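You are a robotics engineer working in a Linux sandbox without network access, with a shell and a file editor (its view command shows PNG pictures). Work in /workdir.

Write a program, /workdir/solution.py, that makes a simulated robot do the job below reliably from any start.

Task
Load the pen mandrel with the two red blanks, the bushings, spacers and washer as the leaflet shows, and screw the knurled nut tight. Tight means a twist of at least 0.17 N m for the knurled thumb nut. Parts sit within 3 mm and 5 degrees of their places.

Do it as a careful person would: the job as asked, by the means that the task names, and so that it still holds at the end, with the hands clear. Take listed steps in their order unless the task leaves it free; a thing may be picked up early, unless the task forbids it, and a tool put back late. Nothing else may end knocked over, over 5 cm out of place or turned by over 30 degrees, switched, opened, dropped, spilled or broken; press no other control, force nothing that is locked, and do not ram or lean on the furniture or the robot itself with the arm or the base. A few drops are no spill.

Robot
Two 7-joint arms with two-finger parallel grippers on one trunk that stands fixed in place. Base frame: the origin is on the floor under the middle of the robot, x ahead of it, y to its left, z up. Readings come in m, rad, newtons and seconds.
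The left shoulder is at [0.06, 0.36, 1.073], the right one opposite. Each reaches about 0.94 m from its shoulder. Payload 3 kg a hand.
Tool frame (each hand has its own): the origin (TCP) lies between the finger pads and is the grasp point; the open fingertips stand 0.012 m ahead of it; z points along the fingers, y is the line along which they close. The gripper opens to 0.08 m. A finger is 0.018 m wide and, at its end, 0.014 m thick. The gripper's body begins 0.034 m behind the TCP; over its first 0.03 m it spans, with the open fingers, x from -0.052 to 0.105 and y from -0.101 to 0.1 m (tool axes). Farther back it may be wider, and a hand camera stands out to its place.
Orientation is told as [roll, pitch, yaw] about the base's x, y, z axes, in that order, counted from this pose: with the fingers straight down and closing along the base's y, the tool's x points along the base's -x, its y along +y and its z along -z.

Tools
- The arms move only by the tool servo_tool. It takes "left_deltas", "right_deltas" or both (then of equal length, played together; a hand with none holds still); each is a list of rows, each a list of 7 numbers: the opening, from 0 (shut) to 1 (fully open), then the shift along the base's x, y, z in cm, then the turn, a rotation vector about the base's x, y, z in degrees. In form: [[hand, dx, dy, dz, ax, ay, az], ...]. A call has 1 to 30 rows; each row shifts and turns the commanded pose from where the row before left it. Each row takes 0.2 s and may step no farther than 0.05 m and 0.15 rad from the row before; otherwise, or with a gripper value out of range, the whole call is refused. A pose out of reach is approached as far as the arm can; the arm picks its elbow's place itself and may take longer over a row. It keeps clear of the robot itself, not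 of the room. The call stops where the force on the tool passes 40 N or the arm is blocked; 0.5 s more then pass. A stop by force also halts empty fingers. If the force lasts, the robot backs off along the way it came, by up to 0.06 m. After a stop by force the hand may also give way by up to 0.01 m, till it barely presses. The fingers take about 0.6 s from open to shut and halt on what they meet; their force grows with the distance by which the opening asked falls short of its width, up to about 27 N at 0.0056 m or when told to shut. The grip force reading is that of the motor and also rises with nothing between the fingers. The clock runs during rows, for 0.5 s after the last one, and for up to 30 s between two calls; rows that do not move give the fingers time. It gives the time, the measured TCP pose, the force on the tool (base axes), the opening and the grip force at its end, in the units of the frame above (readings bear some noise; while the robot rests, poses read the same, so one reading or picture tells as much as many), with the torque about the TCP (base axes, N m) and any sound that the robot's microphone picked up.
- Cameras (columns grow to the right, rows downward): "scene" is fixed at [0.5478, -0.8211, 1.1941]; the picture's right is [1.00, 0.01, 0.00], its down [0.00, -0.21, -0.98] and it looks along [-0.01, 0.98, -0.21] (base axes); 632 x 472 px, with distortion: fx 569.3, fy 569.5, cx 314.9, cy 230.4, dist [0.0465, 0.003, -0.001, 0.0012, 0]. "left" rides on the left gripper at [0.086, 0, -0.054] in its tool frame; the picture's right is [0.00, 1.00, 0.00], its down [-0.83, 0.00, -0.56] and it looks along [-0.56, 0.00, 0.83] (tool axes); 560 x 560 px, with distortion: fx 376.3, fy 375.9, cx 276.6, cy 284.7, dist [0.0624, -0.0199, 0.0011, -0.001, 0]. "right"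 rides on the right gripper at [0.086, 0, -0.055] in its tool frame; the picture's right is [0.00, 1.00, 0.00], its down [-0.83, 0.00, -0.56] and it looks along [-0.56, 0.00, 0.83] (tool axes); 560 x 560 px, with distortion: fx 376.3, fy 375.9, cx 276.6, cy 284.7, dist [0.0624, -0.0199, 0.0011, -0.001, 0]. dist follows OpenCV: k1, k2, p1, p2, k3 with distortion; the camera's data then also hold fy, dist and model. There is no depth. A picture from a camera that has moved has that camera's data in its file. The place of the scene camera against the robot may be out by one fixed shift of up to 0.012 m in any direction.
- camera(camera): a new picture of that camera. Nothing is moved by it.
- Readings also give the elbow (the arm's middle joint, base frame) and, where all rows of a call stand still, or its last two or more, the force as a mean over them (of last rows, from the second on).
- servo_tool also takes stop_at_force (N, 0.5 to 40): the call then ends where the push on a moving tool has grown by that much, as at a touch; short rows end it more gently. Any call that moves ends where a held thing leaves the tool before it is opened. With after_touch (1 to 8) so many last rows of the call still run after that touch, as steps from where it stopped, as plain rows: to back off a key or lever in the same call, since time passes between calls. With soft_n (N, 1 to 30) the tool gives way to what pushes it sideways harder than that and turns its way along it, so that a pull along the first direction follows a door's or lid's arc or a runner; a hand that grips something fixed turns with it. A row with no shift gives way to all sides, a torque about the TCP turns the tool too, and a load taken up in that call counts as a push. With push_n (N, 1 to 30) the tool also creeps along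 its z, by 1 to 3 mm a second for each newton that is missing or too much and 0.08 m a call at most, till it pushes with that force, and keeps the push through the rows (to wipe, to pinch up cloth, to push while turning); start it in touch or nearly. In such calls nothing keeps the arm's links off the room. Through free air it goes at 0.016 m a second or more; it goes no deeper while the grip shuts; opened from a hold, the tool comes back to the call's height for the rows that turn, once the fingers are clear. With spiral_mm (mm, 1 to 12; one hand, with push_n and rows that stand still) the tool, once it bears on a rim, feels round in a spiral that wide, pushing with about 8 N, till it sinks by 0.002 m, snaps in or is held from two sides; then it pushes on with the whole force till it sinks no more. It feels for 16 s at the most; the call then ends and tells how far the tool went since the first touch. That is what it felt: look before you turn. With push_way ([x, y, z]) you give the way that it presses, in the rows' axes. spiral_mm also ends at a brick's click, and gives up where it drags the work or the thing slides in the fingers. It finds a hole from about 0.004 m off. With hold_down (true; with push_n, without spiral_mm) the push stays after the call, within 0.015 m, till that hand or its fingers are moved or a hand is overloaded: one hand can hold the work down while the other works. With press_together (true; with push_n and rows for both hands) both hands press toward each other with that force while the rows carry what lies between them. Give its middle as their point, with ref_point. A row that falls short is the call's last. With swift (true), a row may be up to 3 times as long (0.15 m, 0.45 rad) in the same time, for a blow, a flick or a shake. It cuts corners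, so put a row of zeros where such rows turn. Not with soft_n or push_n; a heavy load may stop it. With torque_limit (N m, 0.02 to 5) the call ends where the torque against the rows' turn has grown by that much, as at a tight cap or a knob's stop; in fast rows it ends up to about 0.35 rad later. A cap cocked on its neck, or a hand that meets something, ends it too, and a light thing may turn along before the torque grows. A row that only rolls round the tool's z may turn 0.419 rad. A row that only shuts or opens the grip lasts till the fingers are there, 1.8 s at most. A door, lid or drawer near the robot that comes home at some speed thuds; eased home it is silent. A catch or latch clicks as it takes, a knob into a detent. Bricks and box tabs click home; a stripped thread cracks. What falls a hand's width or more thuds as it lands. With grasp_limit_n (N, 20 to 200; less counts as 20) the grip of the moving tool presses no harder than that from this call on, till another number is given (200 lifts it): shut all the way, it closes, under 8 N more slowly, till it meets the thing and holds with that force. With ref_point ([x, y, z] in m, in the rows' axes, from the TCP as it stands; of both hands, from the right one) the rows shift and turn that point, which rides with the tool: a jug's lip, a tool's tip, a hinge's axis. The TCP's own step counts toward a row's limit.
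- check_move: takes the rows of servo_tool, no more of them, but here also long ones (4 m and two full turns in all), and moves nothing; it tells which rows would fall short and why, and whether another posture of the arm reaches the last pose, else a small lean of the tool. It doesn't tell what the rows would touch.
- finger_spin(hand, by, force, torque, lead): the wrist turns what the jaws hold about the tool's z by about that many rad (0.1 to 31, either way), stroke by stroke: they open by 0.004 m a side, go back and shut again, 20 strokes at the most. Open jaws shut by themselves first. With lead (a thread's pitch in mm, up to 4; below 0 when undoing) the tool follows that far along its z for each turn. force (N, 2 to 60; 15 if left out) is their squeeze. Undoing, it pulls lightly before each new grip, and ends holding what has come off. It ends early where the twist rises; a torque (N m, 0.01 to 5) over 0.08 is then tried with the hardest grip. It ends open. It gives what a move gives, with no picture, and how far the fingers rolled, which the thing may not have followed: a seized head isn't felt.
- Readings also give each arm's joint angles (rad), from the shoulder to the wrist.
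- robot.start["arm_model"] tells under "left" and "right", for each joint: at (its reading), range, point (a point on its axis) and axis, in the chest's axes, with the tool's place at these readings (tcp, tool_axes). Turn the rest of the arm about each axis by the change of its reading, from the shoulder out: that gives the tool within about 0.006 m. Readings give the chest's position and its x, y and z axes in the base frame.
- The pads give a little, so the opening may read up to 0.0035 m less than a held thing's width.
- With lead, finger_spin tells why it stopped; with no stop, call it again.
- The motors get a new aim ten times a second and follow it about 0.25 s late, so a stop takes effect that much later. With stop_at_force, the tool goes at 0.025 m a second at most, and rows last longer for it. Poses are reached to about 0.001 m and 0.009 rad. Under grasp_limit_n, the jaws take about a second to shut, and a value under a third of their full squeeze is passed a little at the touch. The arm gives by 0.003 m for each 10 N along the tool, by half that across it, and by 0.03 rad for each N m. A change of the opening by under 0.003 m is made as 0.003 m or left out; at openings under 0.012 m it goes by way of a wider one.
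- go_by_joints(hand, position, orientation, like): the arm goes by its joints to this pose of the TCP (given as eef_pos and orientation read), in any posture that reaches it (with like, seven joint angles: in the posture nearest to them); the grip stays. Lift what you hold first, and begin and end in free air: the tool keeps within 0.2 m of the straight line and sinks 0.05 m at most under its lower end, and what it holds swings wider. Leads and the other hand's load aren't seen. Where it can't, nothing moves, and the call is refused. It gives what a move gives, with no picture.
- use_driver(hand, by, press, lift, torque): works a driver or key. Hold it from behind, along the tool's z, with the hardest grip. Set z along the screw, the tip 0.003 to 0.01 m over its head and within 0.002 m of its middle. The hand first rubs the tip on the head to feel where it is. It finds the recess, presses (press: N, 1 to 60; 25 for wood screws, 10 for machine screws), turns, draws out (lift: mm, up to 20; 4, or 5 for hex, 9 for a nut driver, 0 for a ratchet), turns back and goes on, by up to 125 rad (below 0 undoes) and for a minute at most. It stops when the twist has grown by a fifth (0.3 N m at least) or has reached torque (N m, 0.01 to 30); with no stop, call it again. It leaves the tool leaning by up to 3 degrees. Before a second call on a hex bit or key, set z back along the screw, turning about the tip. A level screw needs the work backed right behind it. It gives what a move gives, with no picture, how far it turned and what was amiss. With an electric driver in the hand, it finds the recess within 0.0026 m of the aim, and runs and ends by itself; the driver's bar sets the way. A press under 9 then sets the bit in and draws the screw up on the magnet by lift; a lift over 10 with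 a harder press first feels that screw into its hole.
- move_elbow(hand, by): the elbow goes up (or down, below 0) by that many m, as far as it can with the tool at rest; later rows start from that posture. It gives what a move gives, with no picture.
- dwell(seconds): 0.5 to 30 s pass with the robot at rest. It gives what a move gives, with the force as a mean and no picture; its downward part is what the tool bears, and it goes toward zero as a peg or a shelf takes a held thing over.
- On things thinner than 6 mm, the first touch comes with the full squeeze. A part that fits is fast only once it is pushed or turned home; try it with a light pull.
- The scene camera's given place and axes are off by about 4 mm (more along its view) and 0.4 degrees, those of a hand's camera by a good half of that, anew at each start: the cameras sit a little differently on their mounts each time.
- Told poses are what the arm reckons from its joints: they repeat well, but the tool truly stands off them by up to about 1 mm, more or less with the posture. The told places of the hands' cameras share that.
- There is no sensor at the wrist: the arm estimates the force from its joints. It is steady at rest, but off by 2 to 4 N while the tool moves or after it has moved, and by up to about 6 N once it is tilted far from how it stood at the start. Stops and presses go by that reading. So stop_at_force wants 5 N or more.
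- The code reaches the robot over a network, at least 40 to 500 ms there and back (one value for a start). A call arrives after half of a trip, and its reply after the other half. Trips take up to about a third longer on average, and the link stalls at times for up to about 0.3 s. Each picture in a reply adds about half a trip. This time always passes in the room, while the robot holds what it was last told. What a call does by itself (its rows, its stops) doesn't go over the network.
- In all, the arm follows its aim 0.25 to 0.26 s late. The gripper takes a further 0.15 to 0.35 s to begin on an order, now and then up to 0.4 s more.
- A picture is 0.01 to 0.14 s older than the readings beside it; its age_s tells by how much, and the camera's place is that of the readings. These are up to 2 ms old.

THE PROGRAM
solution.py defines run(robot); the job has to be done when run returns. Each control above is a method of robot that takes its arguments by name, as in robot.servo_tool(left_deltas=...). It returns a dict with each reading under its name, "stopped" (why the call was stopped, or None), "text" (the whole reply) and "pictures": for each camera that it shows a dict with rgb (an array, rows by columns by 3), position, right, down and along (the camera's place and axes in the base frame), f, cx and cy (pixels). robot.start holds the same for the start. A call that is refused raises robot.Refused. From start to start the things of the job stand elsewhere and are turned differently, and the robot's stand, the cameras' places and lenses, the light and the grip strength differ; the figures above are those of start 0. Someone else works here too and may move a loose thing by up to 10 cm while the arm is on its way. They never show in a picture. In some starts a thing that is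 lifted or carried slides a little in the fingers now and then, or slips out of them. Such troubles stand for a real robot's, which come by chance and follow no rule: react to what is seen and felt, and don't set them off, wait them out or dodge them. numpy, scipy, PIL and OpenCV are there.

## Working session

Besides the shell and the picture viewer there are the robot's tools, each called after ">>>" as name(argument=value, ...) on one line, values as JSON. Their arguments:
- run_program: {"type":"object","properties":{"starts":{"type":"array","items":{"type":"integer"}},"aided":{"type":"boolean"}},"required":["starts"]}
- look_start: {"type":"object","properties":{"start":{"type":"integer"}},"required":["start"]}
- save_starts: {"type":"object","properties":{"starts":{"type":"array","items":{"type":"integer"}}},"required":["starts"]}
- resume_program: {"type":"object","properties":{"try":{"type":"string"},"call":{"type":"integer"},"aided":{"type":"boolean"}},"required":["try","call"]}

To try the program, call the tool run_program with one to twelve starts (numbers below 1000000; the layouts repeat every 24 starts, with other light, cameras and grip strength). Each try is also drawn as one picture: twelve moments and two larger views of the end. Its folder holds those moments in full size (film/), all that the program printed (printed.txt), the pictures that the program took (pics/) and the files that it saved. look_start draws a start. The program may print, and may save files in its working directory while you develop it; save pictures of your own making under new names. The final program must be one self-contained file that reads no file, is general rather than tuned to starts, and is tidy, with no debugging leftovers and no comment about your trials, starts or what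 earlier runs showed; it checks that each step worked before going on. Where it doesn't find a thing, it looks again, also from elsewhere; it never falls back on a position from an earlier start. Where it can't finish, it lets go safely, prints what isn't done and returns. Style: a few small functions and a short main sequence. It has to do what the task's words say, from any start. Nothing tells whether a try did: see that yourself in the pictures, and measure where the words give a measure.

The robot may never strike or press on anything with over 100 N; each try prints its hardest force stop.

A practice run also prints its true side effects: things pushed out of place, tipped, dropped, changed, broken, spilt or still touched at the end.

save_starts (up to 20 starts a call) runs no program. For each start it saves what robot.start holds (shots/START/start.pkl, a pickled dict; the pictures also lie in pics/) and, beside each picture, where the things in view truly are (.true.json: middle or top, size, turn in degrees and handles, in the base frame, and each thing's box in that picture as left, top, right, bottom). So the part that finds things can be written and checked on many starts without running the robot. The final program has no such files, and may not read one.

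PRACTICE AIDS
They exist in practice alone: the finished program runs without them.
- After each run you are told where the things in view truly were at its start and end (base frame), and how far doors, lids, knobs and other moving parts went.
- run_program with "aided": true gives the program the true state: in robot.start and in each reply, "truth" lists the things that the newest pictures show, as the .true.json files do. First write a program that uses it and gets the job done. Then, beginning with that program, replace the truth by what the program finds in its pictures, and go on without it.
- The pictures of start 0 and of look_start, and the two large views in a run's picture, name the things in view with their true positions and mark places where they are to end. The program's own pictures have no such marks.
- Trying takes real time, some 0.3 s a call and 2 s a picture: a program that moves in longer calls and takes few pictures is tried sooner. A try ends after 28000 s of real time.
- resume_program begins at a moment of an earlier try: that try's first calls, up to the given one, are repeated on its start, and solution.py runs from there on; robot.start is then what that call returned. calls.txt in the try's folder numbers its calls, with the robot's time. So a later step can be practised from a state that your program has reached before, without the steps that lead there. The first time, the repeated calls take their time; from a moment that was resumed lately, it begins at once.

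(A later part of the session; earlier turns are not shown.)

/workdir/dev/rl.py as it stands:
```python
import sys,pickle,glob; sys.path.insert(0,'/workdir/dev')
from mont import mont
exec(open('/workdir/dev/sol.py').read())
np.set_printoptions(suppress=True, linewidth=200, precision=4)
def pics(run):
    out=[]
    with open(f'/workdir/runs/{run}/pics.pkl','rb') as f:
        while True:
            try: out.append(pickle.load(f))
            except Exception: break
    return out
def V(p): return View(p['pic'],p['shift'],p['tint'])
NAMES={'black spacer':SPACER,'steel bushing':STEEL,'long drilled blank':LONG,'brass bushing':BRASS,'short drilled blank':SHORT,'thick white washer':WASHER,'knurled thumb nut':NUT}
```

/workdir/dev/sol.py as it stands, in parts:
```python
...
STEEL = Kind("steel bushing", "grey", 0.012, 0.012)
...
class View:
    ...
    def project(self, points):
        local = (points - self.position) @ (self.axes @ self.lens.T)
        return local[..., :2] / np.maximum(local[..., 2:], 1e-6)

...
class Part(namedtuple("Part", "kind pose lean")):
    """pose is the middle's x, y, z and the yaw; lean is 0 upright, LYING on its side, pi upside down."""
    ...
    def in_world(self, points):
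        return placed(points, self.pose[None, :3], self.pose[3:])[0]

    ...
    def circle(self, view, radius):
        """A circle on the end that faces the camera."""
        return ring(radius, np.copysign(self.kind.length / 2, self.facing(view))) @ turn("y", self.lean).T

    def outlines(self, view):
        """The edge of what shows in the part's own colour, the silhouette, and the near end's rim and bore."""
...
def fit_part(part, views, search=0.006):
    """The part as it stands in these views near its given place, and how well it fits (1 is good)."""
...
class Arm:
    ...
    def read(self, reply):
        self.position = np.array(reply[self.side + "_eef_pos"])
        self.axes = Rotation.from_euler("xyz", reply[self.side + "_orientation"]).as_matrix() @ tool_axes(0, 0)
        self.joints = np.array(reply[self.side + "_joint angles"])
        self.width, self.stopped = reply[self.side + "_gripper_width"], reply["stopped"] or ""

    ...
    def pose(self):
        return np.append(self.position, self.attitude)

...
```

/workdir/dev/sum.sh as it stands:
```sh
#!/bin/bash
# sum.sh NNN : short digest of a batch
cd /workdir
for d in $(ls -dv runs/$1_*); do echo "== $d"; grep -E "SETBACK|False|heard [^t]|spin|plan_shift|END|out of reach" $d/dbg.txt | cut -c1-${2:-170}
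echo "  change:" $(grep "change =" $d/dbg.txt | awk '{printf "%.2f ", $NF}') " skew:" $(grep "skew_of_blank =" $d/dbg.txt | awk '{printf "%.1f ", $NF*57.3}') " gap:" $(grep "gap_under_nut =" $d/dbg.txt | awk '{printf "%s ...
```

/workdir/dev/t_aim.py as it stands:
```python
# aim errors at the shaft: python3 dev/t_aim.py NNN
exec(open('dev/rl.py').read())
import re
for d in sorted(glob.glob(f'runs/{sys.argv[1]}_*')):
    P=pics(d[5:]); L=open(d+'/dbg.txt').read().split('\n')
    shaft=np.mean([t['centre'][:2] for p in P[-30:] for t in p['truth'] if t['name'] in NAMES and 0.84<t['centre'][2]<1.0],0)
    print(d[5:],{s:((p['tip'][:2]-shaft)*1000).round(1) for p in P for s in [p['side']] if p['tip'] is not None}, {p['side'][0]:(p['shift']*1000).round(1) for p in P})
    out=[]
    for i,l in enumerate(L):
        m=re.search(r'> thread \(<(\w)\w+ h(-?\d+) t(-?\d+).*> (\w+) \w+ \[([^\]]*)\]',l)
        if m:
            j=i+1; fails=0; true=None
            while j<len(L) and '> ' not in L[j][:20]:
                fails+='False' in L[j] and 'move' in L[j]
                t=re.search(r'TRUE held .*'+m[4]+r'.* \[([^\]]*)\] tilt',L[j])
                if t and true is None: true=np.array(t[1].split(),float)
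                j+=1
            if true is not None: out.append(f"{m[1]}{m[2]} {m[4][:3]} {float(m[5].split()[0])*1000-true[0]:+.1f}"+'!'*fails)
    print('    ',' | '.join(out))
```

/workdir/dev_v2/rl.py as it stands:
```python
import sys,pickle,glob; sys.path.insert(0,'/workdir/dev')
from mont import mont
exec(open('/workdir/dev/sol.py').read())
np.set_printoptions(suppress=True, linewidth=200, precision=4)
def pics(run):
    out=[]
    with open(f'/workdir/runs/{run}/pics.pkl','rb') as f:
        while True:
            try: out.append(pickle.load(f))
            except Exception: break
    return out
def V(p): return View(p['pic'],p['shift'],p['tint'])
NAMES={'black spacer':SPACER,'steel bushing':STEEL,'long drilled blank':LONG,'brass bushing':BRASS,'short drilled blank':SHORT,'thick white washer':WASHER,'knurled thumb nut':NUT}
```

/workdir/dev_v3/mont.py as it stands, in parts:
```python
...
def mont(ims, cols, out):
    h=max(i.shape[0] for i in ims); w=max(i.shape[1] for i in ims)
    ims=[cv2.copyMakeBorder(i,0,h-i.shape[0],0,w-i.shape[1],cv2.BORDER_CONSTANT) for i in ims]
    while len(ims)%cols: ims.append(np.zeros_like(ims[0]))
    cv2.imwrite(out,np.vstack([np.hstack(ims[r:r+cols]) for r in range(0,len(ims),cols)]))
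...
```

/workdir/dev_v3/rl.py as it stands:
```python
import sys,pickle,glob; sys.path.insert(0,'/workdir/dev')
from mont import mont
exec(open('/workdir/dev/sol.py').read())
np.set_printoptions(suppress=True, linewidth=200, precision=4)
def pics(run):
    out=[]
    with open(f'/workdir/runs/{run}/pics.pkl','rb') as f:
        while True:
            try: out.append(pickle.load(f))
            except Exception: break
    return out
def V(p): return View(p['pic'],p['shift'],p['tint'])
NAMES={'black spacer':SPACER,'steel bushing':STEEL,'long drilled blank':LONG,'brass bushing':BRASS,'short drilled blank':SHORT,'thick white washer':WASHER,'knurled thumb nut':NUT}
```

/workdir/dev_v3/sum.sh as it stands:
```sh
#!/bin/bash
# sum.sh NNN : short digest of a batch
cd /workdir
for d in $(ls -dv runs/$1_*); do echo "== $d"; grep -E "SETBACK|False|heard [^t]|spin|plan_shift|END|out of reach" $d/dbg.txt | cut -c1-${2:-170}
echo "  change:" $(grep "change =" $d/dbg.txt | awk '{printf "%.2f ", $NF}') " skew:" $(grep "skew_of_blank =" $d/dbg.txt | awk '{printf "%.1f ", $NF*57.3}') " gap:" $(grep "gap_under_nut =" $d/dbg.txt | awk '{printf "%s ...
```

View /workdir/tmp/f.png

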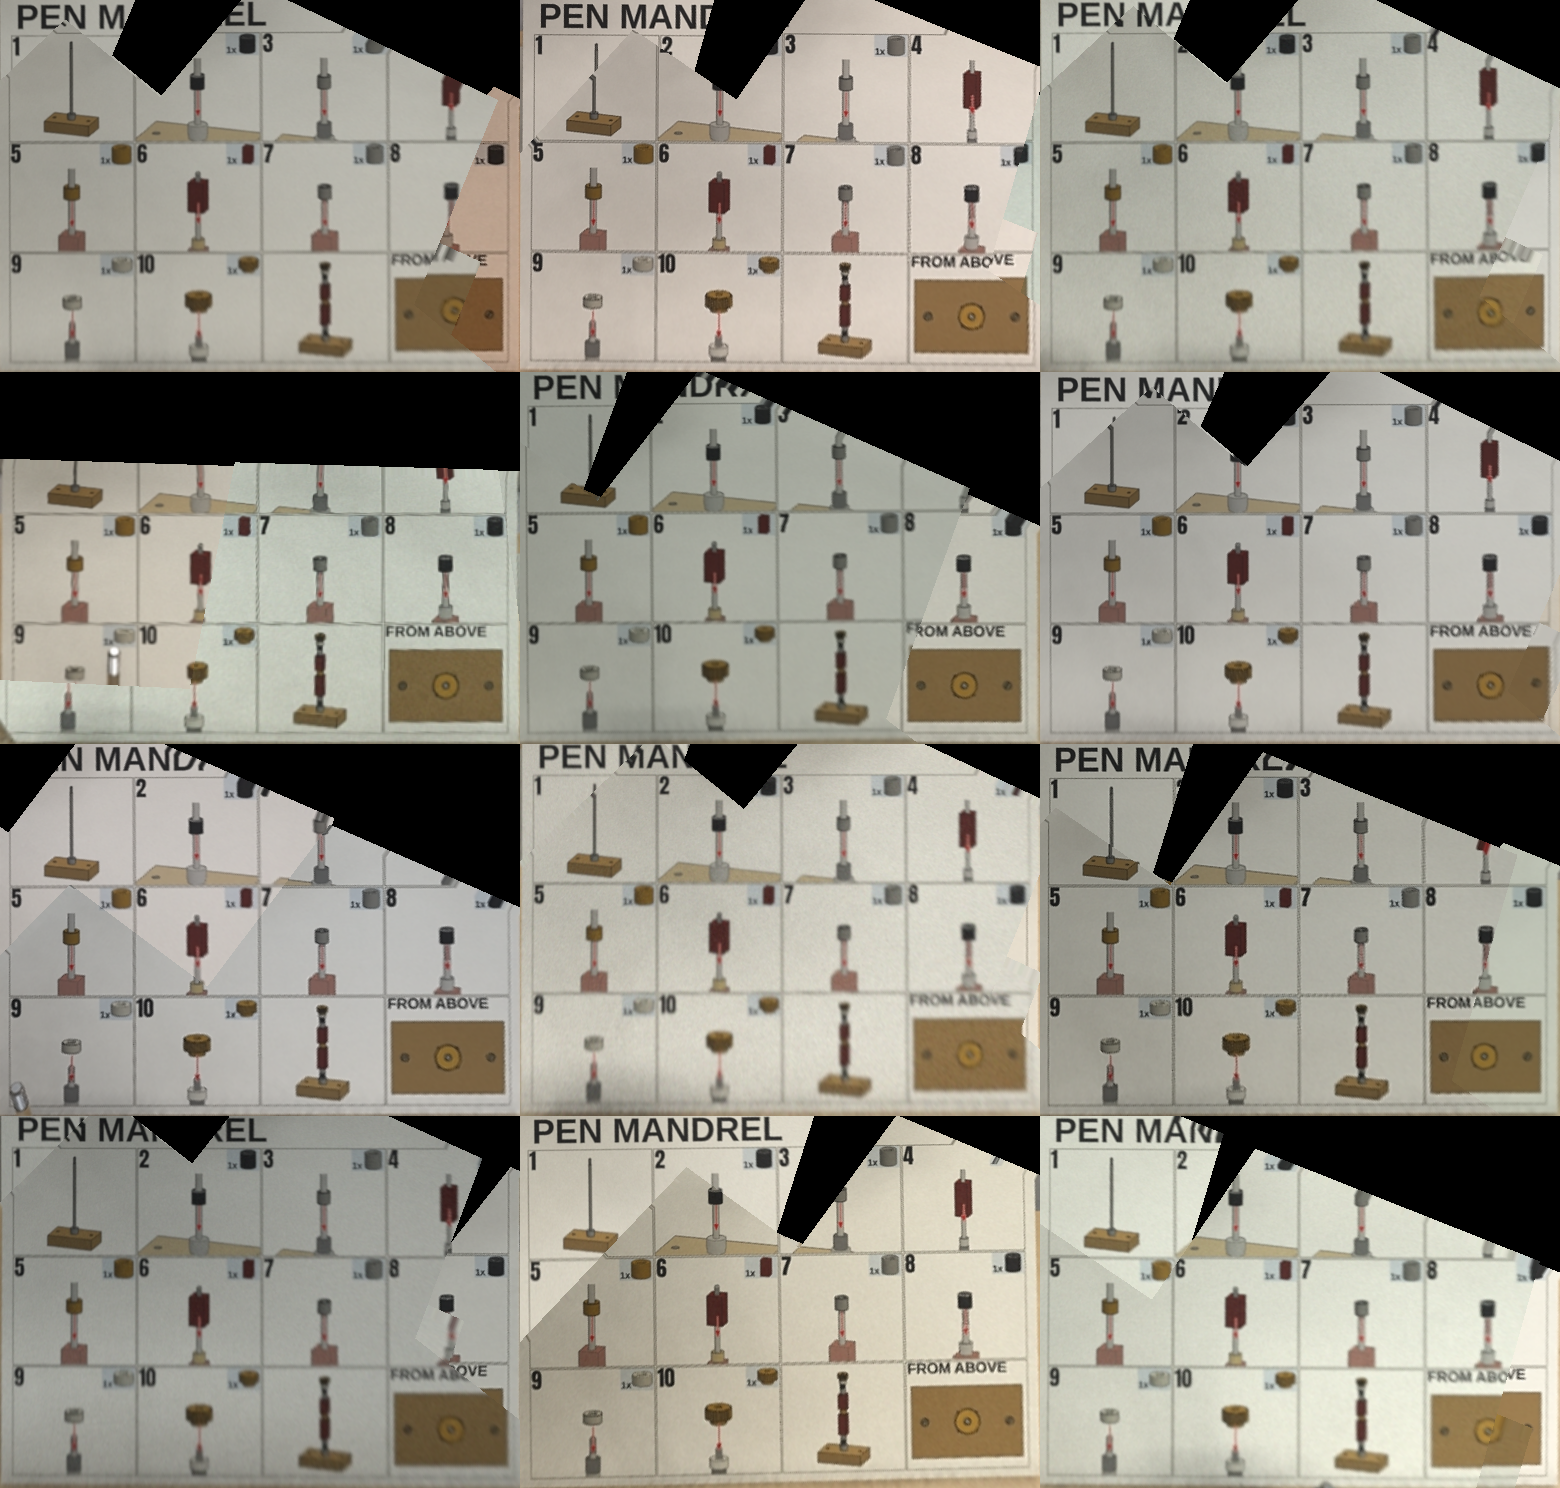

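>>> run_program(starts=[72,73,74,75,76,77,78,79,80,81,82,83], aided=true)

```text
start 72: the program ran to its end; ended at 726 s after 305 calls; force stops 0; side effects: none; picture: runs/021_start72/film.png
truly, at the start (base frame, m): black spacer middle [0.657, -0.04, 0.807], turned 26.0 degrees; steel bushing middle [0.482, 0.139, 0.806], turned -26.0 degrees; long drilled blank middle [0.392, 0.193, 0.826], turned -122.0 degrees; brass bushing middle [0.718, -0.157, 0.806], turned 40.0 degrees; short drilled blank middle [0.437, 0.201, 0.819], turned 40.0 degrees; steel bushing middle [0.483, 0.08, 0.806], turned -52.0 degrees; black spacer middle [0.704, -0.064, 0.807], turned -155.0 degrees; thick white washer middle [0.528, 0.116, 0.804], turned -89.0 degrees; knurled thumb nut middle [0.631, -0.075, 0.808], turned -71.0 degrees
truly, at the end (base frame, m): black spacer middle [0.601, 0.035, 0.987], turned 28.0 degrees; steel bushing middle [0.601, 0.035, 0.974], turned -48.0 degrees; long drilled blank middle [0.601, 0.035, 0.892], turned -136.0 degrees; brass bushing middle [0.601, 0.036, 0.924], turned 64.0 degrees; short drilled blank middle [0.601, 0.036, 0.949], turned 46.0 degrees; black spacer middle [0.601, 0.035, 0.847], turned -146.0 degrees; thick white washer middle [0.601, 0.036, 0.998], turned -92.0 degrees; knurled thumb nut middle [0.601, 0.035, 1.011], turned -78.0 degrees
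truly, parts that move: start button slides from 0 (shut) to 4 (open) mm: -0 at the start, -0 to -0 on the way, -0 at the end; direction switch turns from 0 (shut) to 80 (open) degrees: 0 at the start, 0 to 0 on the way, 0 at the end

start 73: the program ran to its end; ended at 844 s after 313 calls; force stops 0; side effects: none; picture: runs/021_start73/film.png
truly, at the start (base frame, m): black spacer middle [0.487, 0.032, 0.807], turned 89.0 degrees; steel bushing middle [0.4, 0.169, 0.806], turned -15.0 degrees; long drilled blank middle [0.507, 0.294, 0.826], turned -46.0 degrees; brass bushing middle [0.434, 0.259, 0.806], turned -65.0 degrees; short drilled blank middle [0.431, 0.128, 0.819], turned -159.0 degrees; steel bushing middle [0.298, 0.283, 0.806], turned 149.0 degrees; black spacer middle [0.624, 0.037, 0.807], turned -80.0 degrees; thick white washer middle [0.592, 0.019, 0.804], turned 22.0 degrees; knurled thumb nut middle [0.739, -0.178, 0.808], turned 135.0 degrees
truly, at the end (base frame, m): black spacer middle [0.53, 0.106, 0.847], turned 108.0 degrees; long drilled blank middle [0.53, 0.106, 0.892], turned -45.0 degrees; brass bushing middle [0.53, 0.106, 0.924], turned -76.0 degrees; short drilled blank middle [0.53, 0.106, 0.949], turned -136.0 degrees; steel bushing middle [0.53, 0.106, 0.974], turned 134.0 degrees; black spacer middle [0.53, 0.106, 0.987], turned -62.0 degrees; thick white washer middle [0.53, 0.107, 0.998], turned 35.0 degrees; knurled thumb nut middle [0.53, 0.106, 1.011], turned 149.0 degrees
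truly, parts that move: start button slides from 0 (shut) to 4 (open) mm: -0 at the start, -0 to -0 on the way, -0 at the end; stop button slides from 0 (shut) to 4 (open) mm: -0 at the start, -0 to -0 on the way, -0 at the end; direction switch turns from 0 (shut) to 80 (open) degrees: 0 at the start, 0 to 0 on the way, 0 at the end; speed dial turns from 0 (shut) to 270 (open) degrees: 60 at the start, 60 to 60 on the way, 60 at the end; main switch turns from 0 (shut) to 90 (open) degrees: 90 at the start, 90 to 90 on the way, 90 at the end

start 74: the program ran to its end; ended at 695 s after 295 calls; force stops 0; side effects: none; picture: runs/021_start74/film.png
truly, at the start (base frame, m): black spacer middle [0.667, -0.019, 0.807], turned 100.0 degrees; steel bushing middle [0.5, 0.079, 0.806], turned 109.0 degrees; long drilled blank middle [0.521, 0.159, 0.826], turned 95.0 degrees; brass bushing middle [0.821, -0.172, 0.806], turned -173.0 degrees; short drilled blank middle [0.682, -0.08, 0.819], turned 28.0 degrees; steel bushing middle [0.43, 0.112, 0.806], turned 75.0 degrees; black spacer middle [0.783, -0.145, 0.807], turned -29.0 degrees; thick white washer middle [0.744, -0.063, 0.804], turned -143.0 degrees; knurled thumb nut middle [0.543, -0.015, 0.808], turned -107.0 degrees
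truly, at the end (base frame, m): black spacer middle [0.601, 0.035, 0.987], turned 104.0 degrees; steel bushing middle [0.601, 0.035, 0.974], turned 103.0 degrees; long drilled blank middle [0.601, 0.035, 0.892], turned 43.0 degrees; brass bushing middle [0.601, 0.035, 0.924], turned -150.0 degrees; short drilled blank middle [0.601, 0.035, 0.949], turned 45.0 degrees; black spacer middle [0.601, 0.036, 0.847], turned -12.0 degrees; thick white washer middle [0.601, 0.035, 0.998], turned -134.0 degrees; knurled thumb nut middle [0.601, 0.035, 1.011], turned -130.0 degrees

start 75: the program ran to its end; ended at 852 s after 307 calls; force stops 0; side effects: none; picture: runs/021_start75/film.png
truly, at the start (base frame, m): black spacer middle [0.774, -0.212, 0.807], turned 30.0 degrees; steel bushing middle [0.682, 0.255, 0.806], turned 84.0 degrees; long drilled blank middle [0.685, 0.199, 0.826], turned 144.0 degrees; brass bushing middle [0.764, -0.151, 0.806], turned 68.0 degrees; short drilled blank middle [0.741, -0.003, 0.819], turned 75.0 degrees; steel bushing middle [0.697, 0.005, 0.806], turned 129.0 degrees; black spacer middle [0.736, 0.209, 0.807], turned 94.0 degrees; thick white washer middle [0.683, 0.043, 0.804], turned 136.0 degrees; knurled thumb nut middle [0.719, -0.198, 0.808], turned 90.0 degrees
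truly, at the end (base frame, m): black spacer middle [0.75, 0.1, 0.987], turned 47.0 degrees; long drilled blank middle [0.75, 0.1, 0.892], turned -180.0 degrees; brass bushing middle [0.75, 0.1, 0.924], turned 78.0 degrees; short drilled blank middle [0.75, 0.1, 0.949], turned 0.0 degrees; steel bushing middle [0.75, 0.1, 0.974], turned 139.0 degrees; black spacer middle [0.75, 0.1, 0.847], turned 79.0 degrees; thick white washer middle [0.75, 0.1, 0.998], turned 136.0 degrees; knurled thumb nut middle [0.75, 0.1, 1.011], turned 91.0 degrees
truly, parts that move: start button slides from 0 (shut) to 4 (open) mm: -0 at the start, -0 to -0 on the way, -0 at the end; stop button slides from 0 (shut) to 4 (open) mm: -0 at the start, -0 to -0 on the way, -0 at the end; direction switch turns from 0 (shut) to 80 (open) degrees: 0 at the start, 0 to 0 on the way, 0 at the end

start 76: the program ran to its end; ended at 741 s after 303 calls; force stops 0; side effects: none; picture: runs/021_start76/film.png
truly, at the start (base frame, m): black spacer middle [0.851, -0.101, 0.807], turned 38.0 degrees; steel bushing middle [0.48, 0.165, 0.806], turned -136.0 degrees; long drilled blank middle [0.458, 0.236, 0.826], turned 166.0 degrees; brass bushing middle [0.526, 0.051, 0.806], turned -6.0 degrees; short drilled blank middle [0.585, 0.112, 0.819], turned -90.0 degrees; steel bushing middle [0.618, -0.003, 0.806], turned 130.0 degrees; black spacer middle [0.638, -0.04, 0.807], turned -88.0 degrees; thick white washer middle [0.583, 0.022, 0.804], turned -24.0 degrees; knurled thumb nut middle [0.772, -0.04, 0.808], turned -46.0 degrees
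truly, at the end (base frame, m): black spacer middle [0.672, 0.036, 0.987], turned 49.0 degrees; steel bushing middle [0.672, 0.035, 0.86], turned -135.0 degrees; long drilled blank middle [0.672, 0.036, 0.892], turned 135.0 degrees; brass bushing middle [0.672, 0.036, 0.924], turned -15.0 degrees; short drilled blank middle [0.672, 0.036, 0.949], turned -135.0 degrees; steel bushing middle [0.672, 0.036, 0.974], turned 131.0 degrees; black spacer middle [0.672, 0.035, 0.847], turned -83.0 degrees; thick white washer middle [0.672, 0.036, 0.998], turned -33.0 degrees; knurled thumb nut middle [0.672, 0.036, 1.011], turned -65.0 degrees
truly, parts that move: start button slides from 0 (shut) to 4 (open) mm: -0 at the start, -0 to -0 on the way, -0 at the end; direction switch turns from 0 (shut) to 80 (open) degrees: 0 at the start, 0 to 0 on the way, 0 at the end; stop button slides from 0 (shut) to 4 (open) mm: -0 at the start, -0 to -0 on the way, -0 at the end

start 77: the program ran to its end; ended at 821 s after 355 calls; force stops 0; side effects: none; picture: runs/021_start77/film.png
truly, at the start (base frame, m): black spacer middle [0.701, -0.026, 0.807], turned 24.0 degrees; steel bushing middle [0.528, -0.009, 0.806], turned 142.0 degrees; long drilled blank middle [0.573, -0.046, 0.826], turned 117.0 degrees; brass bushing middle [0.654, -0.062, 0.806], turned -130.0 degrees; short drilled blank middle [0.477, 0.176, 0.819], turned -30.0 degrees; steel bushing middle [0.477, 0.106, 0.806], turned -100.0 degrees; black spacer middle [0.659, 0.014, 0.807], turned -120.0 degrees; thick white washer middle [0.789, -0.113, 0.804], turned -4.0 degrees; knurled thumb nut middle [0.717, -0.07, 0.808], turned 54.0 degrees; mandrel leaflet middle [0.77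, 0.139, 0.923], turned -41.0 degrees
truly, at the end (base frame, m): black spacer middle [0.566, 0.071, 0.847], turned 43.0 degrees; steel bushing middle [0.566, 0.071, 0.974], turned 135.0 degrees; long drilled blank middle [0.566, 0.071, 0.892], turned 136.0 degrees; brass bushing middle [0.566, 0.071, 0.924], turned -120.0 degrees; short drilled blank middle [0.566, 0.071, 0.949], turned -45.0 degrees; steel bushing middle [0.566, 0.071, 0.86], turned -117.0 degrees; black spacer middle [0.566, 0.07, 0.987], turned -105.0 degrees; thick white washer middle [0.566, 0.071, 0.998], turned 20.0 degrees; knurled thumb nut middle [0.566, 0.071, 1.011], turned 36.0 degrees
truly, parts that move: start button slides from 0 (shut) to 4 (open) mm: -0 at the start, -0 to -0 on the way, -0 at the end; lathe spindle turns from 0 (shut) to 360 (open) degrees: 0 at the start, 0 to 0 on the way, 0 at the end; stop button slides from 0 (shut) to 4 (open) mm: -0 at the start, -0 to -0 on the way, -0 at the end; direction switch turns from 0 (shut) to 80 (open) degrees: 0 at the start, 0 to 0 on the way, 0 at the end; speed dial turns from 0 (shut) to 270 (open) degrees: 60 at the start, 60 to 60 on the way, 60 at the end
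Trying again: the right hand did not get to its aim: stopped in row 3 (right hand): the held thing left the tool; the commanded pose is now the measured one

start 78: the program ran to its end; ended at 739 s after 302 calls; force stops 0; side effects: none; picture: runs/021_start78/film.png
truly, at the start (base frame, m): black spacer middle [0.806, -0.267, 0.807], turned -76.0 degrees; steel bushing middle [0.584, 0.26, 0.806], turned -174.0 degrees; long drilled blank middle [0.574, 0.086, 0.826], turned 10.0 degrees; brass bushing middle [0.751, -0.135, 0.806], turned -138.0 degrees; short drilled blank middle [0.448, 0.128, 0.819], turned -172.0 degrees; steel bushing middle [0.521, 0.066, 0.806], turned 43.0 degrees; black spacer middle [0.802, -0.102, 0.807], turned 40.0 degrees; thick white washer middle [0.739, -0.19, 0.804], turned 13.0 degrees; knurled thumb nut middle [0.65, -0.126, 0.808], turned -53.0 degrees
truly, at the end (base frame, m): black spacer middle [0.636, 0.0, 0.847], turned -56.0 degrees; steel bushing middle [0.636, 0.0, 0.86], turned 169.0 degrees; long drilled blank middle [0.636, 0.0, 0.892], turned -44.0 degrees; brass bushing middle [0.636, 0.0, 0.924], turned -120.0 degrees; short drilled blank middle [0.636, 0.0, 0.949], turned 134.0 degrees; steel bushing middle [0.636, 0.0, 0.974], turned 13.0 degrees; black spacer middle [0.636, 0.0, 0.987], turned 60.0 degrees; thick white washer middle [0.637, 0.0, 0.998], turned 33.0 degrees; knurled thumb nut middle [0.636, 0.0, 1.011], turned -64.0 degrees

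start 79: the program ran to its end; ended at 853 s after 344 calls; force stops 0; side effects: none; picture: runs/021_start79/film.png
truly, at the start (base frame, m): black spacer middle [0.634, 0.031, 0.807], turned -104.0 degrees; steel bushing middle [0.532, -0.015, 0.806], turned 79.0 degrees; long drilled blank middle [0.485, 0.043, 0.826], turned -99.0 degrees; brass bushing middle [0.436, 0.15, 0.806], turned -31.0 degrees; short drilled blank middle [0.421, 0.359, 0.819], turned -143.0 degrees; steel bushing middle [0.465, 0.166, 0.806], turned 133.0 degrees; black spacer middle [0.626, -0.052, 0.807], turned -80.0 degrees; thick white washer middle [0.414, 0.198, 0.804], turned 96.0 degrees; knurled thumb nut middle [0.586, 0.025, 0.808], turned -129.0 degrees; mandrel leaflet middle [0.74, 0.135, 0.923], turned -43.0 degrees
truly, at the end (base frame, m): black spacer middle [0.53, 0.106, 0.987], turned -94.0 degrees; steel bushing middle [0.53, 0.106, 0.86], turned 85.0 degrees; long drilled blank middle [0.53, 0.106, 0.892], turned -134.0 degrees; brass bushing middle [0.53, 0.106, 0.924], turned -42.0 degrees; short drilled blank middle [0.53, 0.106, 0.949], turned -135.0 degrees; steel bushing middle [0.53, 0.106, 0.974], turned 135.0 degrees; black spacer middle [0.53, 0.106, 0.847], turned -67.0 degrees; thick white washer middle [0.53, 0.106, 0.998], turned 86.0 degrees; knurled thumb nut middle [0.53, 0.106, 1.011], turned -148.0 degrees
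truly, parts that move: start button slides from 0 (shut) to 4 (open) mm: -0 at the start, -0 to -0 on the way, -0 at the end; stop button slides from 0 (shut) to 4 (open) mm: -0 at the start, -0 to -0 on the way, -0 at the end; direction switch turns from 0 (shut) to 80 (open) degrees: 0 at the start, 0 to 0 on the way, 0 at the end

start 80: the program ran to its end; ended at 844 s after 348 calls; force stops 0; side effects: none; picture: runs/021_start80/film.png
truly, at the start (base frame, m): black spacer middle [0.68, -0.031, 0.807], turned 18.0 degrees; steel bushing middle [0.566, 0.052, 0.806], turned 113.0 degrees; long drilled blank middle [0.521, 0.218, 0.826], turned -170.0 degrees; brass bushing middle [0.728, -0.084, 0.806], turned -149.0 degrees; short drilled blank middle [0.506, 0.128, 0.819], turned -139.0 degrees; steel bushing middle [0.435, 0.158, 0.806], turned -83.0 degrees; black spacer middle [0.73, -0.019, 0.807], turned -24.0 degrees; thick white washer middle [0.792, -0.056, 0.804], turned -158.0 degrees; knurled thumb nut middle [0.82, -0.219, 0.808], turned 53.0 degrees
truly, at the end (base frame, m): black spacer middle [0.636, 0.071, 0.847], turned 33.0 degrees; steel bushing middle [0.636, 0.071, 0.86], turned 123.0 degrees; long drilled blank middle [0.636, 0.071, 0.892], turned -132.0 degrees; brass bushing middle [0.636, 0.071, 0.924], turned -129.0 degrees; short drilled blank middle [0.636, 0.071, 0.949], turned -133.0 degrees; steel bushing middle [0.636, 0.071, 0.974], turned 80.0 degrees; black spacer middle [0.637, 0.071, 0.987], turned -14.0 degrees; thick white washer middle [0.637, 0.071, 0.998], turned -117.0 degrees; knurled thumb nut middle [0.636, 0.071, 1.011], turned 59.0 degrees
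truly, parts that move: start button slides from 0 (shut) to 4 (open) mm: -0 at the start, -0 to -0 on the way, -0 at the end; direction switch turns from 0 (shut) to 80 (open) degrees: 0 at the start, 0 to 0 on the way, 0 at the end; main switch turns from 0 (shut) to 90 (open) degrees: 90 at the start, 90 to 90 on the way, 90 at the end
Trying again: the right hand did not get to its aim: stopped in row 11 (right hand): the held thing left the tool; the commanded pose is now the measured one

start 81: the program ran to its end; ended at 776 s after 316 calls; force stops 0; side effects: none; picture: runs/021_start81/film.png
truly, at the start (base frame, m): black spacer middle [0.715, -0.22, 0.807], turned -123.0 degrees; steel bushing middle [0.374, 0.248, 0.806], turned 47.0 degrees; long drilled blank middle [0.37, 0.186, 0.826], turned -79.0 degrees; brass bushing middle [0.666, -0.175, 0.806], turned 49.0 degrees; short drilled blank middle [0.423, 0.133, 0.819], turned 81.0 degrees; steel bushing middle [0.432, 0.29, 0.806], turned 42.0 degrees; black spacer middle [0.454, -0.008, 0.807], turned 81.0 degrees; thick white washer middle [0.421, 0.057, 0.804], turned 62.0 degrees; knurled thumb nut middle [0.678, -0.116, 0.808], turned 142.0 degrees; mandrel leaflet middle [0.742, 0.105, 0.923], turned -44.0 degrees
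truly, at the end (base frame, m): black spacer middle [0.53, 0.035, 0.987], turned -89.0 degrees; steel bushing middle [0.53, 0.036, 0.974], turned 35.0 degrees; long drilled blank middle [0.53, 0.036, 0.892], turned -46.0 degrees; brass bushing middle [0.53, 0.036, 0.924], turned 80.0 degrees; short drilled blank middle [0.53, 0.036, 0.949], turned 45.0 degrees; steel bushing middle [0.53, 0.036, 0.86], turned 18.0 degrees; black spacer middle [0.53, 0.036, 0.847], turned 79.0 degrees; thick white washer middle [0.53, 0.035, 0.998], turned 52.0 degrees; knurled thumb nut middle [0.53, 0.036, 1.011], turned 141.0 degrees
truly, parts that move: start button slides from 0 (shut) to 4 (open) mm: -0 at the start, -0 to -0 on the way, -0 at the end; stop button slides from 0 (shut) to 4 (open) mm: -0 at the start, -0 to -0 on the way, -0 at the end

start 82: the program ran to its end; ended at 803 s after 320 calls; force stops 0; side effects: none; picture: runs/021_start82/film.png
truly, at the start (base frame, m): black spacer middle [0.655, -0.225, 0.807], turned -162.0 degrees; steel bushing middle [0.516, -0.14, 0.806], turned 135.0 degrees; long drilled blank middle [0.504, -0.028, 0.826], turned -85.0 degrees; brass bushing middle [0.738, -0.229, 0.806], turned 73.0 degrees; short drilled blank middle [0.571, -0.18, 0.819], turned -176.0 degrees; steel bushing middle [0.377, 0.09, 0.806], turned -101.0 degrees; black spacer middle [0.836, -0.274, 0.807], turned 53.0 degrees; thick white washer middle [0.451, -0.068, 0.804], turned 57.0 degrees; knurled thumb nut middle [0.675, -0.161, 0.808], turned -32.0 degrees; mandrel leaflet middle [0.755, 0.006, 0.923], turned -46.0 degrees
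truly, at the end (base frame, m): black spacer middle [0.566, -0.071, 0.847], turned -146.0 degrees; steel bushing middle [0.566, -0.071, 0.974], turned 116.0 degrees; long drilled blank middle [0.566, -0.071, 0.892], turned -133.0 degrees; brass bushing middle [0.566, -0.071, 0.924], turned 86.0 degrees; short drilled blank middle [0.566, -0.071, 0.949], turned -136.0 degrees; steel bushing middle [0.566, -0.071, 0.86], turned -133.0 degrees; black spacer middle [0.566, -0.071, 0.987], turned 72.0 degrees; thick white washer middle [0.566, -0.071, 0.998], turned 46.0 degrees; knurled thumb nut middle [0.566, -0.071, 1.011], turned -45.0 degrees

start 83: the program ran to its end; ended at 913 s after 358 calls; force stops 0; side effects: none; picture: runs/021_start83/film.png
truly, at the start (base frame, m): black spacer middle [0.839, -0.105, 0.807], turned 87.0 degrees; steel bushing middle [0.786, -0.033, 0.806], turned 140.0 degrees; long drilled blank middle [0.553, 0.224, 0.826], turned 55.0 degrees; brass bushing middle [0.545, 0.152, 0.806], turned -47.0 degrees; short drilled blank middle [0.532, 0.259, 0.819], turned -46.0 degrees; steel bushing middle [0.605, 0.295, 0.806], turned 100.0 degrees; black spacer middle [0.755, -0.062, 0.807], turned 141.0 degrees; thick white washer middle [0.718, -0.026, 0.804], turned -22.0 degrees; knurled thumb nut middle [0.577, 0.122, 0.808], turned 11.0 degrees
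truly, at the end (base frame, m): black spacer middle [0.707, 0.071, 0.987], turned 101.0 degrees; long drilled blank middle [0.707, 0.071, 0.892], turned 45.0 degrees; brass bushing middle [0.707, 0.071, 0.924], turned -57.0 degrees; short drilled blank middle [0.707, 0.071, 0.949], turned -45.0 degrees; steel bushing middle [0.707, 0.071, 0.974], turned 76.0 degrees; black spacer middle [0.707, 0.071, 0.847], turned 147.0 degrees; thick white washer middle [0.707, 0.071, 0.998], turned -9.0 degrees; knurled thumb nut middle [0.707, 0.071, 1.011], turned -19.0 degrees
Trying again: the short blank is no longer where it was
```

```bash
cd /workdir; rm -rf dev_v3; cp -r dev dev_v3; dev/sum.sh 021 130 | grep -vE "spin .*None|force on the tool changed|on_stack = False|END real" | sed -E 's/spin .*\] (-?[0-9.]+) \[.*\] \[.*\] /spin \1 /' | cut -c1-130 | sed 's/the twist at the wrist rose to the//' | tr '\n' ' ' | sed 's/== /\n/g' | tr -s ' '; echo; python3 dev/t_aim.py 021 | grep -v array | sed -E 's/[rl]-?[0-9]+ //g'
```

```text
runs/021_start72 [293 694.9] spin 4.555 the twist at the wr [294 708.2] spin 0.035 the twist at the wr change: skew: -0.4 0.9 gap: 0.006 0.000 
runs/021_start73 [301 808.0] spin 4.538 the twist at the wrist [302 822.7] spin 0.506 the twist at the wri change: skew: 0.3 -1.4 gap: 0.006 0.000 
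runs/021_start74 [283 664.2] spin 4.538 the twist at the [284 677.2] spin 0.035 the twist at the wri change: skew: -1.0 0.0 gap: 0.006 0.000 
runs/021_start75 [295 802.4] spin 5.096 the twist at the wr [296 831.8] spin 3.351 the twist at the change: skew: -0.6 -1.4 gap: 0.006 0.000 
runs/021_start76 [262 502.2] move right False [0.6743 0.0338 1.029 ] err [ 1.1 -0.6 7.7] [-0.2, 1.3, 2.0] row 13 (right hand): the force on the [264 505.7] move right False [0.6734 0.0327 1.029 ] err [ 0.6 -0.2 7.7] [-0.5, 1.3, 2.8] row 9 (right hand): the force on the [291 709.0] spin 4.102 the twist at the wrist [292 721.6] spin 0.035 the twist at the wri change: skew: -1.0 -0.9 gap: 0.006 0.000 
runs/021_start77 [64 122.6] move right False [0.567 0.0704 1.0276] err [0. 0. 8.3] [3.0, -0.3, 0.5] row 14 (right hand): the force on the too [66 126.3] move right False [0.5676 0.0684 1.0289] err [ 0.6 -0.5 9.6] [0.3, -0.4, 1.1] row 9 (right hand): the force on the t [68 130.2] move right False [0.5675 0.0726 1.0288] err [0.5 0.7 9.5] [1.6, -0.8, 2.1] row 10 (right hand): the force on the too [70 133.9] move right False [0.5686 0.0703 1.0287] err [ 0.1 -0.1 9.4] [2.0, 0.0, 3.7] row 9 (right hand): the force on the to [96 185.3] move right False [0.5666 0.0698 1.0277] err [ 0.4 -1. 9.4] [1.2, -1.2, 4.4] row 12 (right hand): the force on the [173 328.5] move right False [0.566 0.0707 1.0222] err [ 0.1 0.6 29.2] [2.8, -0.3, 2.1] row 6 (right hand): the force on the [196 369.6] move right False [0.5661 0.0701 1.0262] err [-0.2 0.3 7.4] [1.4, -1.2, 1.5] row 14 (right hand): the force on the [270 504.0] move right False [ 0.7169 -0.071 0.9472] err [ 151. -140.6 -95.8] [1.8, -0.9, 2.4] row 3 (right hand): the held [270 504.0] SETBACK in thread the right hand did not get to its aim: stopped in row 3 (right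 hand): the held thing left the tool; [343 789.6] spin 4.835 the twist at the wrist r [344 802.3] spin 0.035 the twist at the wrist change: skew: 1.9 0.5 gap: 0.006 0.000 
runs/021_start78 [65 129.2] move right False [0.6365 0.0001 1.0114] err [-0.2 -0.1 18.4] [-2.8, -0.4, -0.4] row 6 (right hand): the force on the [117 234.0] move right False [0.6371 0.0009 1.0498] err [-0.5 0.3 7.4] [-1.4, 1.0, -1.0] row 14 (right hand): the force on th [191 372.6] move right False [0.636 0.0002 1.0264] err [-0. 0.7 8. ] [-1.3, 1.2, 0.9] row 13 (right hand): the force on the [290 706.8] spin 4.555 the twist at the wr [291 719.5] spin 0.017 the twist at the wrist change: skew: 1.0 -1.1 gap: 0.005 0.000 
runs/021_start79 [88 171.5] move right False [0.5304 0.1051 1.0275] err [-0. -0.7 8.8] [1.2, -1.9, 0.4] row 13 (right hand): the force on the [90 175.3] move right False [0.5305 0.1049 1.0272] err [0.1 0.6 8.5] [0.5, -0.7, -0.8] row 9 (right hand): the force on the too [92 179.0] move right False [0.5303 0.1074 1.0285] err [-0.1 0.1 9.8] [-0.5, 0.0, 1.2] row 9 (right hand): the force on the t [94 182.9] move right False [0.5319 0.1061 1.0287] err [-0. 0.3 10. ] [-1.2, -0.5, 2.5] row 10 (right hand): the force on the [96 187.0] move right False [0.5296 0.1053 1.0271] err [ 0.7 -0.5 8.4] [-0.5, -0.9, 1.0] row 11 (right hand): the force on the [123 237.4] move right False [0.5298 0.106 1.0354] err [-0.3 0. 42.4] [-3.1, -3.1, -1.6] row 6 (right hand): the force on th [278 556.2] move left False [0.5315 0.1064 1.0268] err [0.4 0.5 8.4] [-0.4, -0.6, -0.5] row 14 (left hand): the force on the to [332 819.5] spin 4.538 the twist at the wr [333 832.2] spin 0.017 the twist at the wrist change: skew: 0.0 -3.3 -0.9 gap: 0.005 -0.001 
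runs/021_start80 [62 127.9] move right False [0.6357 0.0714 1.0269] err [-0.7 0. 7.9] [0.9, -0.4, 0.9] row 13 (right hand): the force on the [88 174.3] move right False [0.6137 0.0812 1.0523] err [-22.5 9.8 9.9] [1.3, 0.0, 0.0] row 11 (right hand): the held thing [88 174.3] SETBACK in thread the right hand did not get to its aim: stopped in row 11 (right hand): the held thing left the tool; [212 424.7] move right False [0.6353 0.0716 1.0381] err [-0.6 0.5 9. ] [2.7, -0.2, 0.5] row 14 (right hand): the force on the [215 430.6] move right False [0.6353 0.0701 1.0223] err [ 0.1 0. 29.3] [1.6, 0.6, 0.8] row 6 (right hand): the force on the t [336 811.4] spin 4.538 the twist at the wrist [337 824.1] spin 0.017 the twist at the wris change: skew: 0.9 2.0 gap: 0.005 -0.001 
runs/021_start81 [149 298.1] move right False [0.5305 0.0362 1.0262] err [-0.3 0.1 7.5] [0.1, -0.8, -2.9] row 13 (right hand): the force on th [304 744.2] spin 4.555 the twist at the wr [305 757.0] spin 0.035 the twist at the change: skew: -0.5 0.9 gap: 0.006 -0.001 
runs/021_start82 [308 769.5] spin 4.538 the twist at the wris [309 782.3] spin 0.017 the twist at the wrist change: skew: 19.9 -0.0 0.0 gap: 0.006 0.000 
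runs/021_start83 [175 370.3] SETBACK in approach the short blank is no longer where it was [346 880.2] spin 4.538 the twist at the wri [347 893.1] spin 0.017 the twist at the wri change: skew: -2.9 -0.6 -0.5 gap: 0.006 0.000 
     bla +0.1 | ste -0.1 | lon -0.8 | bra +0.1 | sho -0.5 | ste +0.0 | bla -0.4 | whi -0.6 | thu -0.4
     bla -1.0 | ste +1.3 | lon +0.1 | bra +0.4 | sho +0.1 | ste +0.6 | bla +0.6 | whi -1.1 | thu +0.1
     bla -1.1 | ste -1.1 | lon -1.4 | bra -1.4 | sho -1.9 | ste -1.4 | bla -0.3 | whi -1.3 | thu -1.8
     bla -0.7 | ste -0.9 | lon +0.2 | bra +0.7 | sho -0.1 | ste -0.1 | bla +0.1 | whi -0.1 | thu +0.1
     bla -0.6 | ste +0.2 | lon -1.4 | bra -1.0 | sho -1.7 | ste -0.1 | bla -1.3 | whi -0.9 | thu -0.5!!
     bla +0.5!!!! | ste +2.0! | lon +1.0 | bra +0.6 | sho +0.4! | ste +0.8! | bla +0.7 | whi +0.0 | thu +0.1
     bla +0.2! | ste -0.3 | lon -0.1! | bra +0.1 | sho +0.7 | ste -0.1! | bla -0.6 | whi -0.5 | thu -0.3
     bla +1.1 | ste +1.9!!!!! | lon +1.3! | bra +1.0 | sho -0.5 | ste +0.6 | bla +0.5 | whi -0.1! | thu +1.0
     bla +0.2! | ste -1.0 | lon -0.7 | bra +0.2 | sho +1.3!! | ste -0.1 | bla +0.2 | whi -0.9 | thu -0.3
     bla -0.8 | ste +0.1 | lon -0.4 | bra +0.3! | sho +0.7 | ste -0.2 | bla -0.5 | whi -0.1 | thu +0.3
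     bla +0.0 | ste +0.4 | lon +1.0 | bra +0.4 | sho +0.3 | ste +0.0 | bla +0.0 | whi -0.8 | thu +0.2
     bla -0.7 | ste +0.7 | lon -0.4 | bra -1.5 | sho -0.7 | ste +0.7 | bla -0.5 | whi -1.0 | thu -0.2
```

```bash
cd /workdir && grep -h "spin" runs/021_start75/dbg.txt runs/021_start73/dbg.txt | cut -c1-260; cat > tmp/f.py <<'E'
exec(open('dev/rl.py').read())
import re
ims=[]
for run,k in (('021_start77',0),('021_start79',0),('020_start51',0),('020_start48',1)):
    P=pics(run); L=[l for l in open(f'runs/{run}/dbg.txt') if 'approach = <steel' in l]
    l=L[k]; n=int(l[1:].split()[0]); xyz=np.array(re.search(r'bushing \[([^\]]*)\]',l)[1].split(),float)
    part=Part(STEEL,np.append(xyz,0),0)
    for p in [p for p in P if n-5<p['n']<=n]:
        v=V(p); c=v.project(xyz); z=np.linalg.norm(xyz-v.position); s=z*28
        M=np.array([[s,0,150-s*c[0]],[0,s,150-s*c[1]]]); im=cv2.warpAffine(v.rgb,M,(300,300),flags=cv2.INTER_CUBIC)[...,::-1].copy()
        for e in part.outlines(v)[1:]:
            for q in v.project(part.in_world(e))[:,0]: cv2.circle(im,tuple((M@[*q,1]).round().astype(int)),1,(0,0,255),-1)
        ims.append(im)
        one=fit_part(part,[v],0.002)[0]; print(run,p['n'],((one.pose[:3]-xyz)@p['axes']*1000).round(1),[(((np.array(t['centre'])-xyz)@p['axes'])*1000).round(1) for t in p['truth'] if np.linalg.norm(t['centre']-xyz)<.01])
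mont(ims,6,'tmp/f.png')
E
python3 tmp/f.py
```

```text
[293 687.1]    spin [0.7495, 0.0997, 1.0194] [-0.004, 0.014, 2.436] 17.977 [0.18, -0.1, -0.06] [-0.6, -0.7, 0.4] None
[294 752.6]    spin [0.7498, 0.0996, 1.0166] [0.003, 0.019, 2.419] 15.708 [0.0, -0.13, -0.03] [-1.0, 0.1, -0.7] None
[295 802.4]    spin [0.7497, 0.0998, 1.0168] [-0.007, -0.011, -1.059] 5.096 [0.02, 0.07, 0.02] [0.7, 0.8, 0.8] the twist at the wrist rose to the torque asked for
[296 831.8]    spin [0.7499, 0.0996, 1.0172] [0.004, -0.004, -1.609] 3.351 [0.02, -0.18, -0.13] [-1.3, 0.6, -0.4] the twist at the wrist rose to the torque asked for
[299 704.1]    spin [0.5299, 0.1063, 1.0192] [0.004, -0.007, -0.975] 17.453 [-0.18, 0.16, 0.05] [1.8, 2.4, -1.6] None
[300 770.5]    spin [0.5299, 0.1066, 1.0178] [-0.01, -0.01, -0.986] 15.708 [-0.09, 0.2, 0.11] [0.9, 1.6, 2.0] None
[301 808.0]    spin [0.5298, 0.1067, 1.0166] [0.0, 0.016, 1.522] 4.538 [-0.13, 0.14, 0.16] [1.4, 2.1, -0.2] the twist at the wrist rose to the torque asked for
[302 822.7]    spin [0.5299, 0.1065, 1.0165] [-0.002, 0.014, 0.993] 0.506 [-0.18, 0.23, 0.23] [1.5, 2.4, 0.5] the twist at the wrist rose to the torque asked for
021_start77 87 [-0.2  0.2  0. ] [array([-2.1,  1.1,  0. ])]
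021_start77 89 [ 0.1 -0.1 -0. ] [array([-2.1,  1.1,  0. ])]
021_start77 91 [ 0.2 -0.1  0. ] [array([-2.1,  1.1, -0. ])]
021_start79 79 [-0.8  0.3 -0. ] [array([-2.2,  1. , -0. ])]
021_start79 81 [-0.1  0.1  0. ] [array([-2.2,  1. ,  0. ])]
021_start79 83 [ 0.7 -0.8 -0. ] [array([-2.2,  1. ,  0. ])]
020_start51 81 [-0.9 -0.3  0.2] [array([-2.2, -0.1,  0.4])]
020_start51 83 [ 0.  -0.1 -0. ] [array([-2.2, -0.1,  0.4])]
020_start51 85 [ 1.  -0.1 -0.2] [array([-2.2, -0.1,  0.4])]
020_start48 185 [-0.9 -0.   0. ] [array([-1.6, -0.9,  0. ])]
020_start48 187 [-0.  0. -0.] [array([-1.6, -0.9, -0. ])]
020_start48 189 [0.7 0.  0. ] [array([-1.6, -0.9, -0. ])]
```

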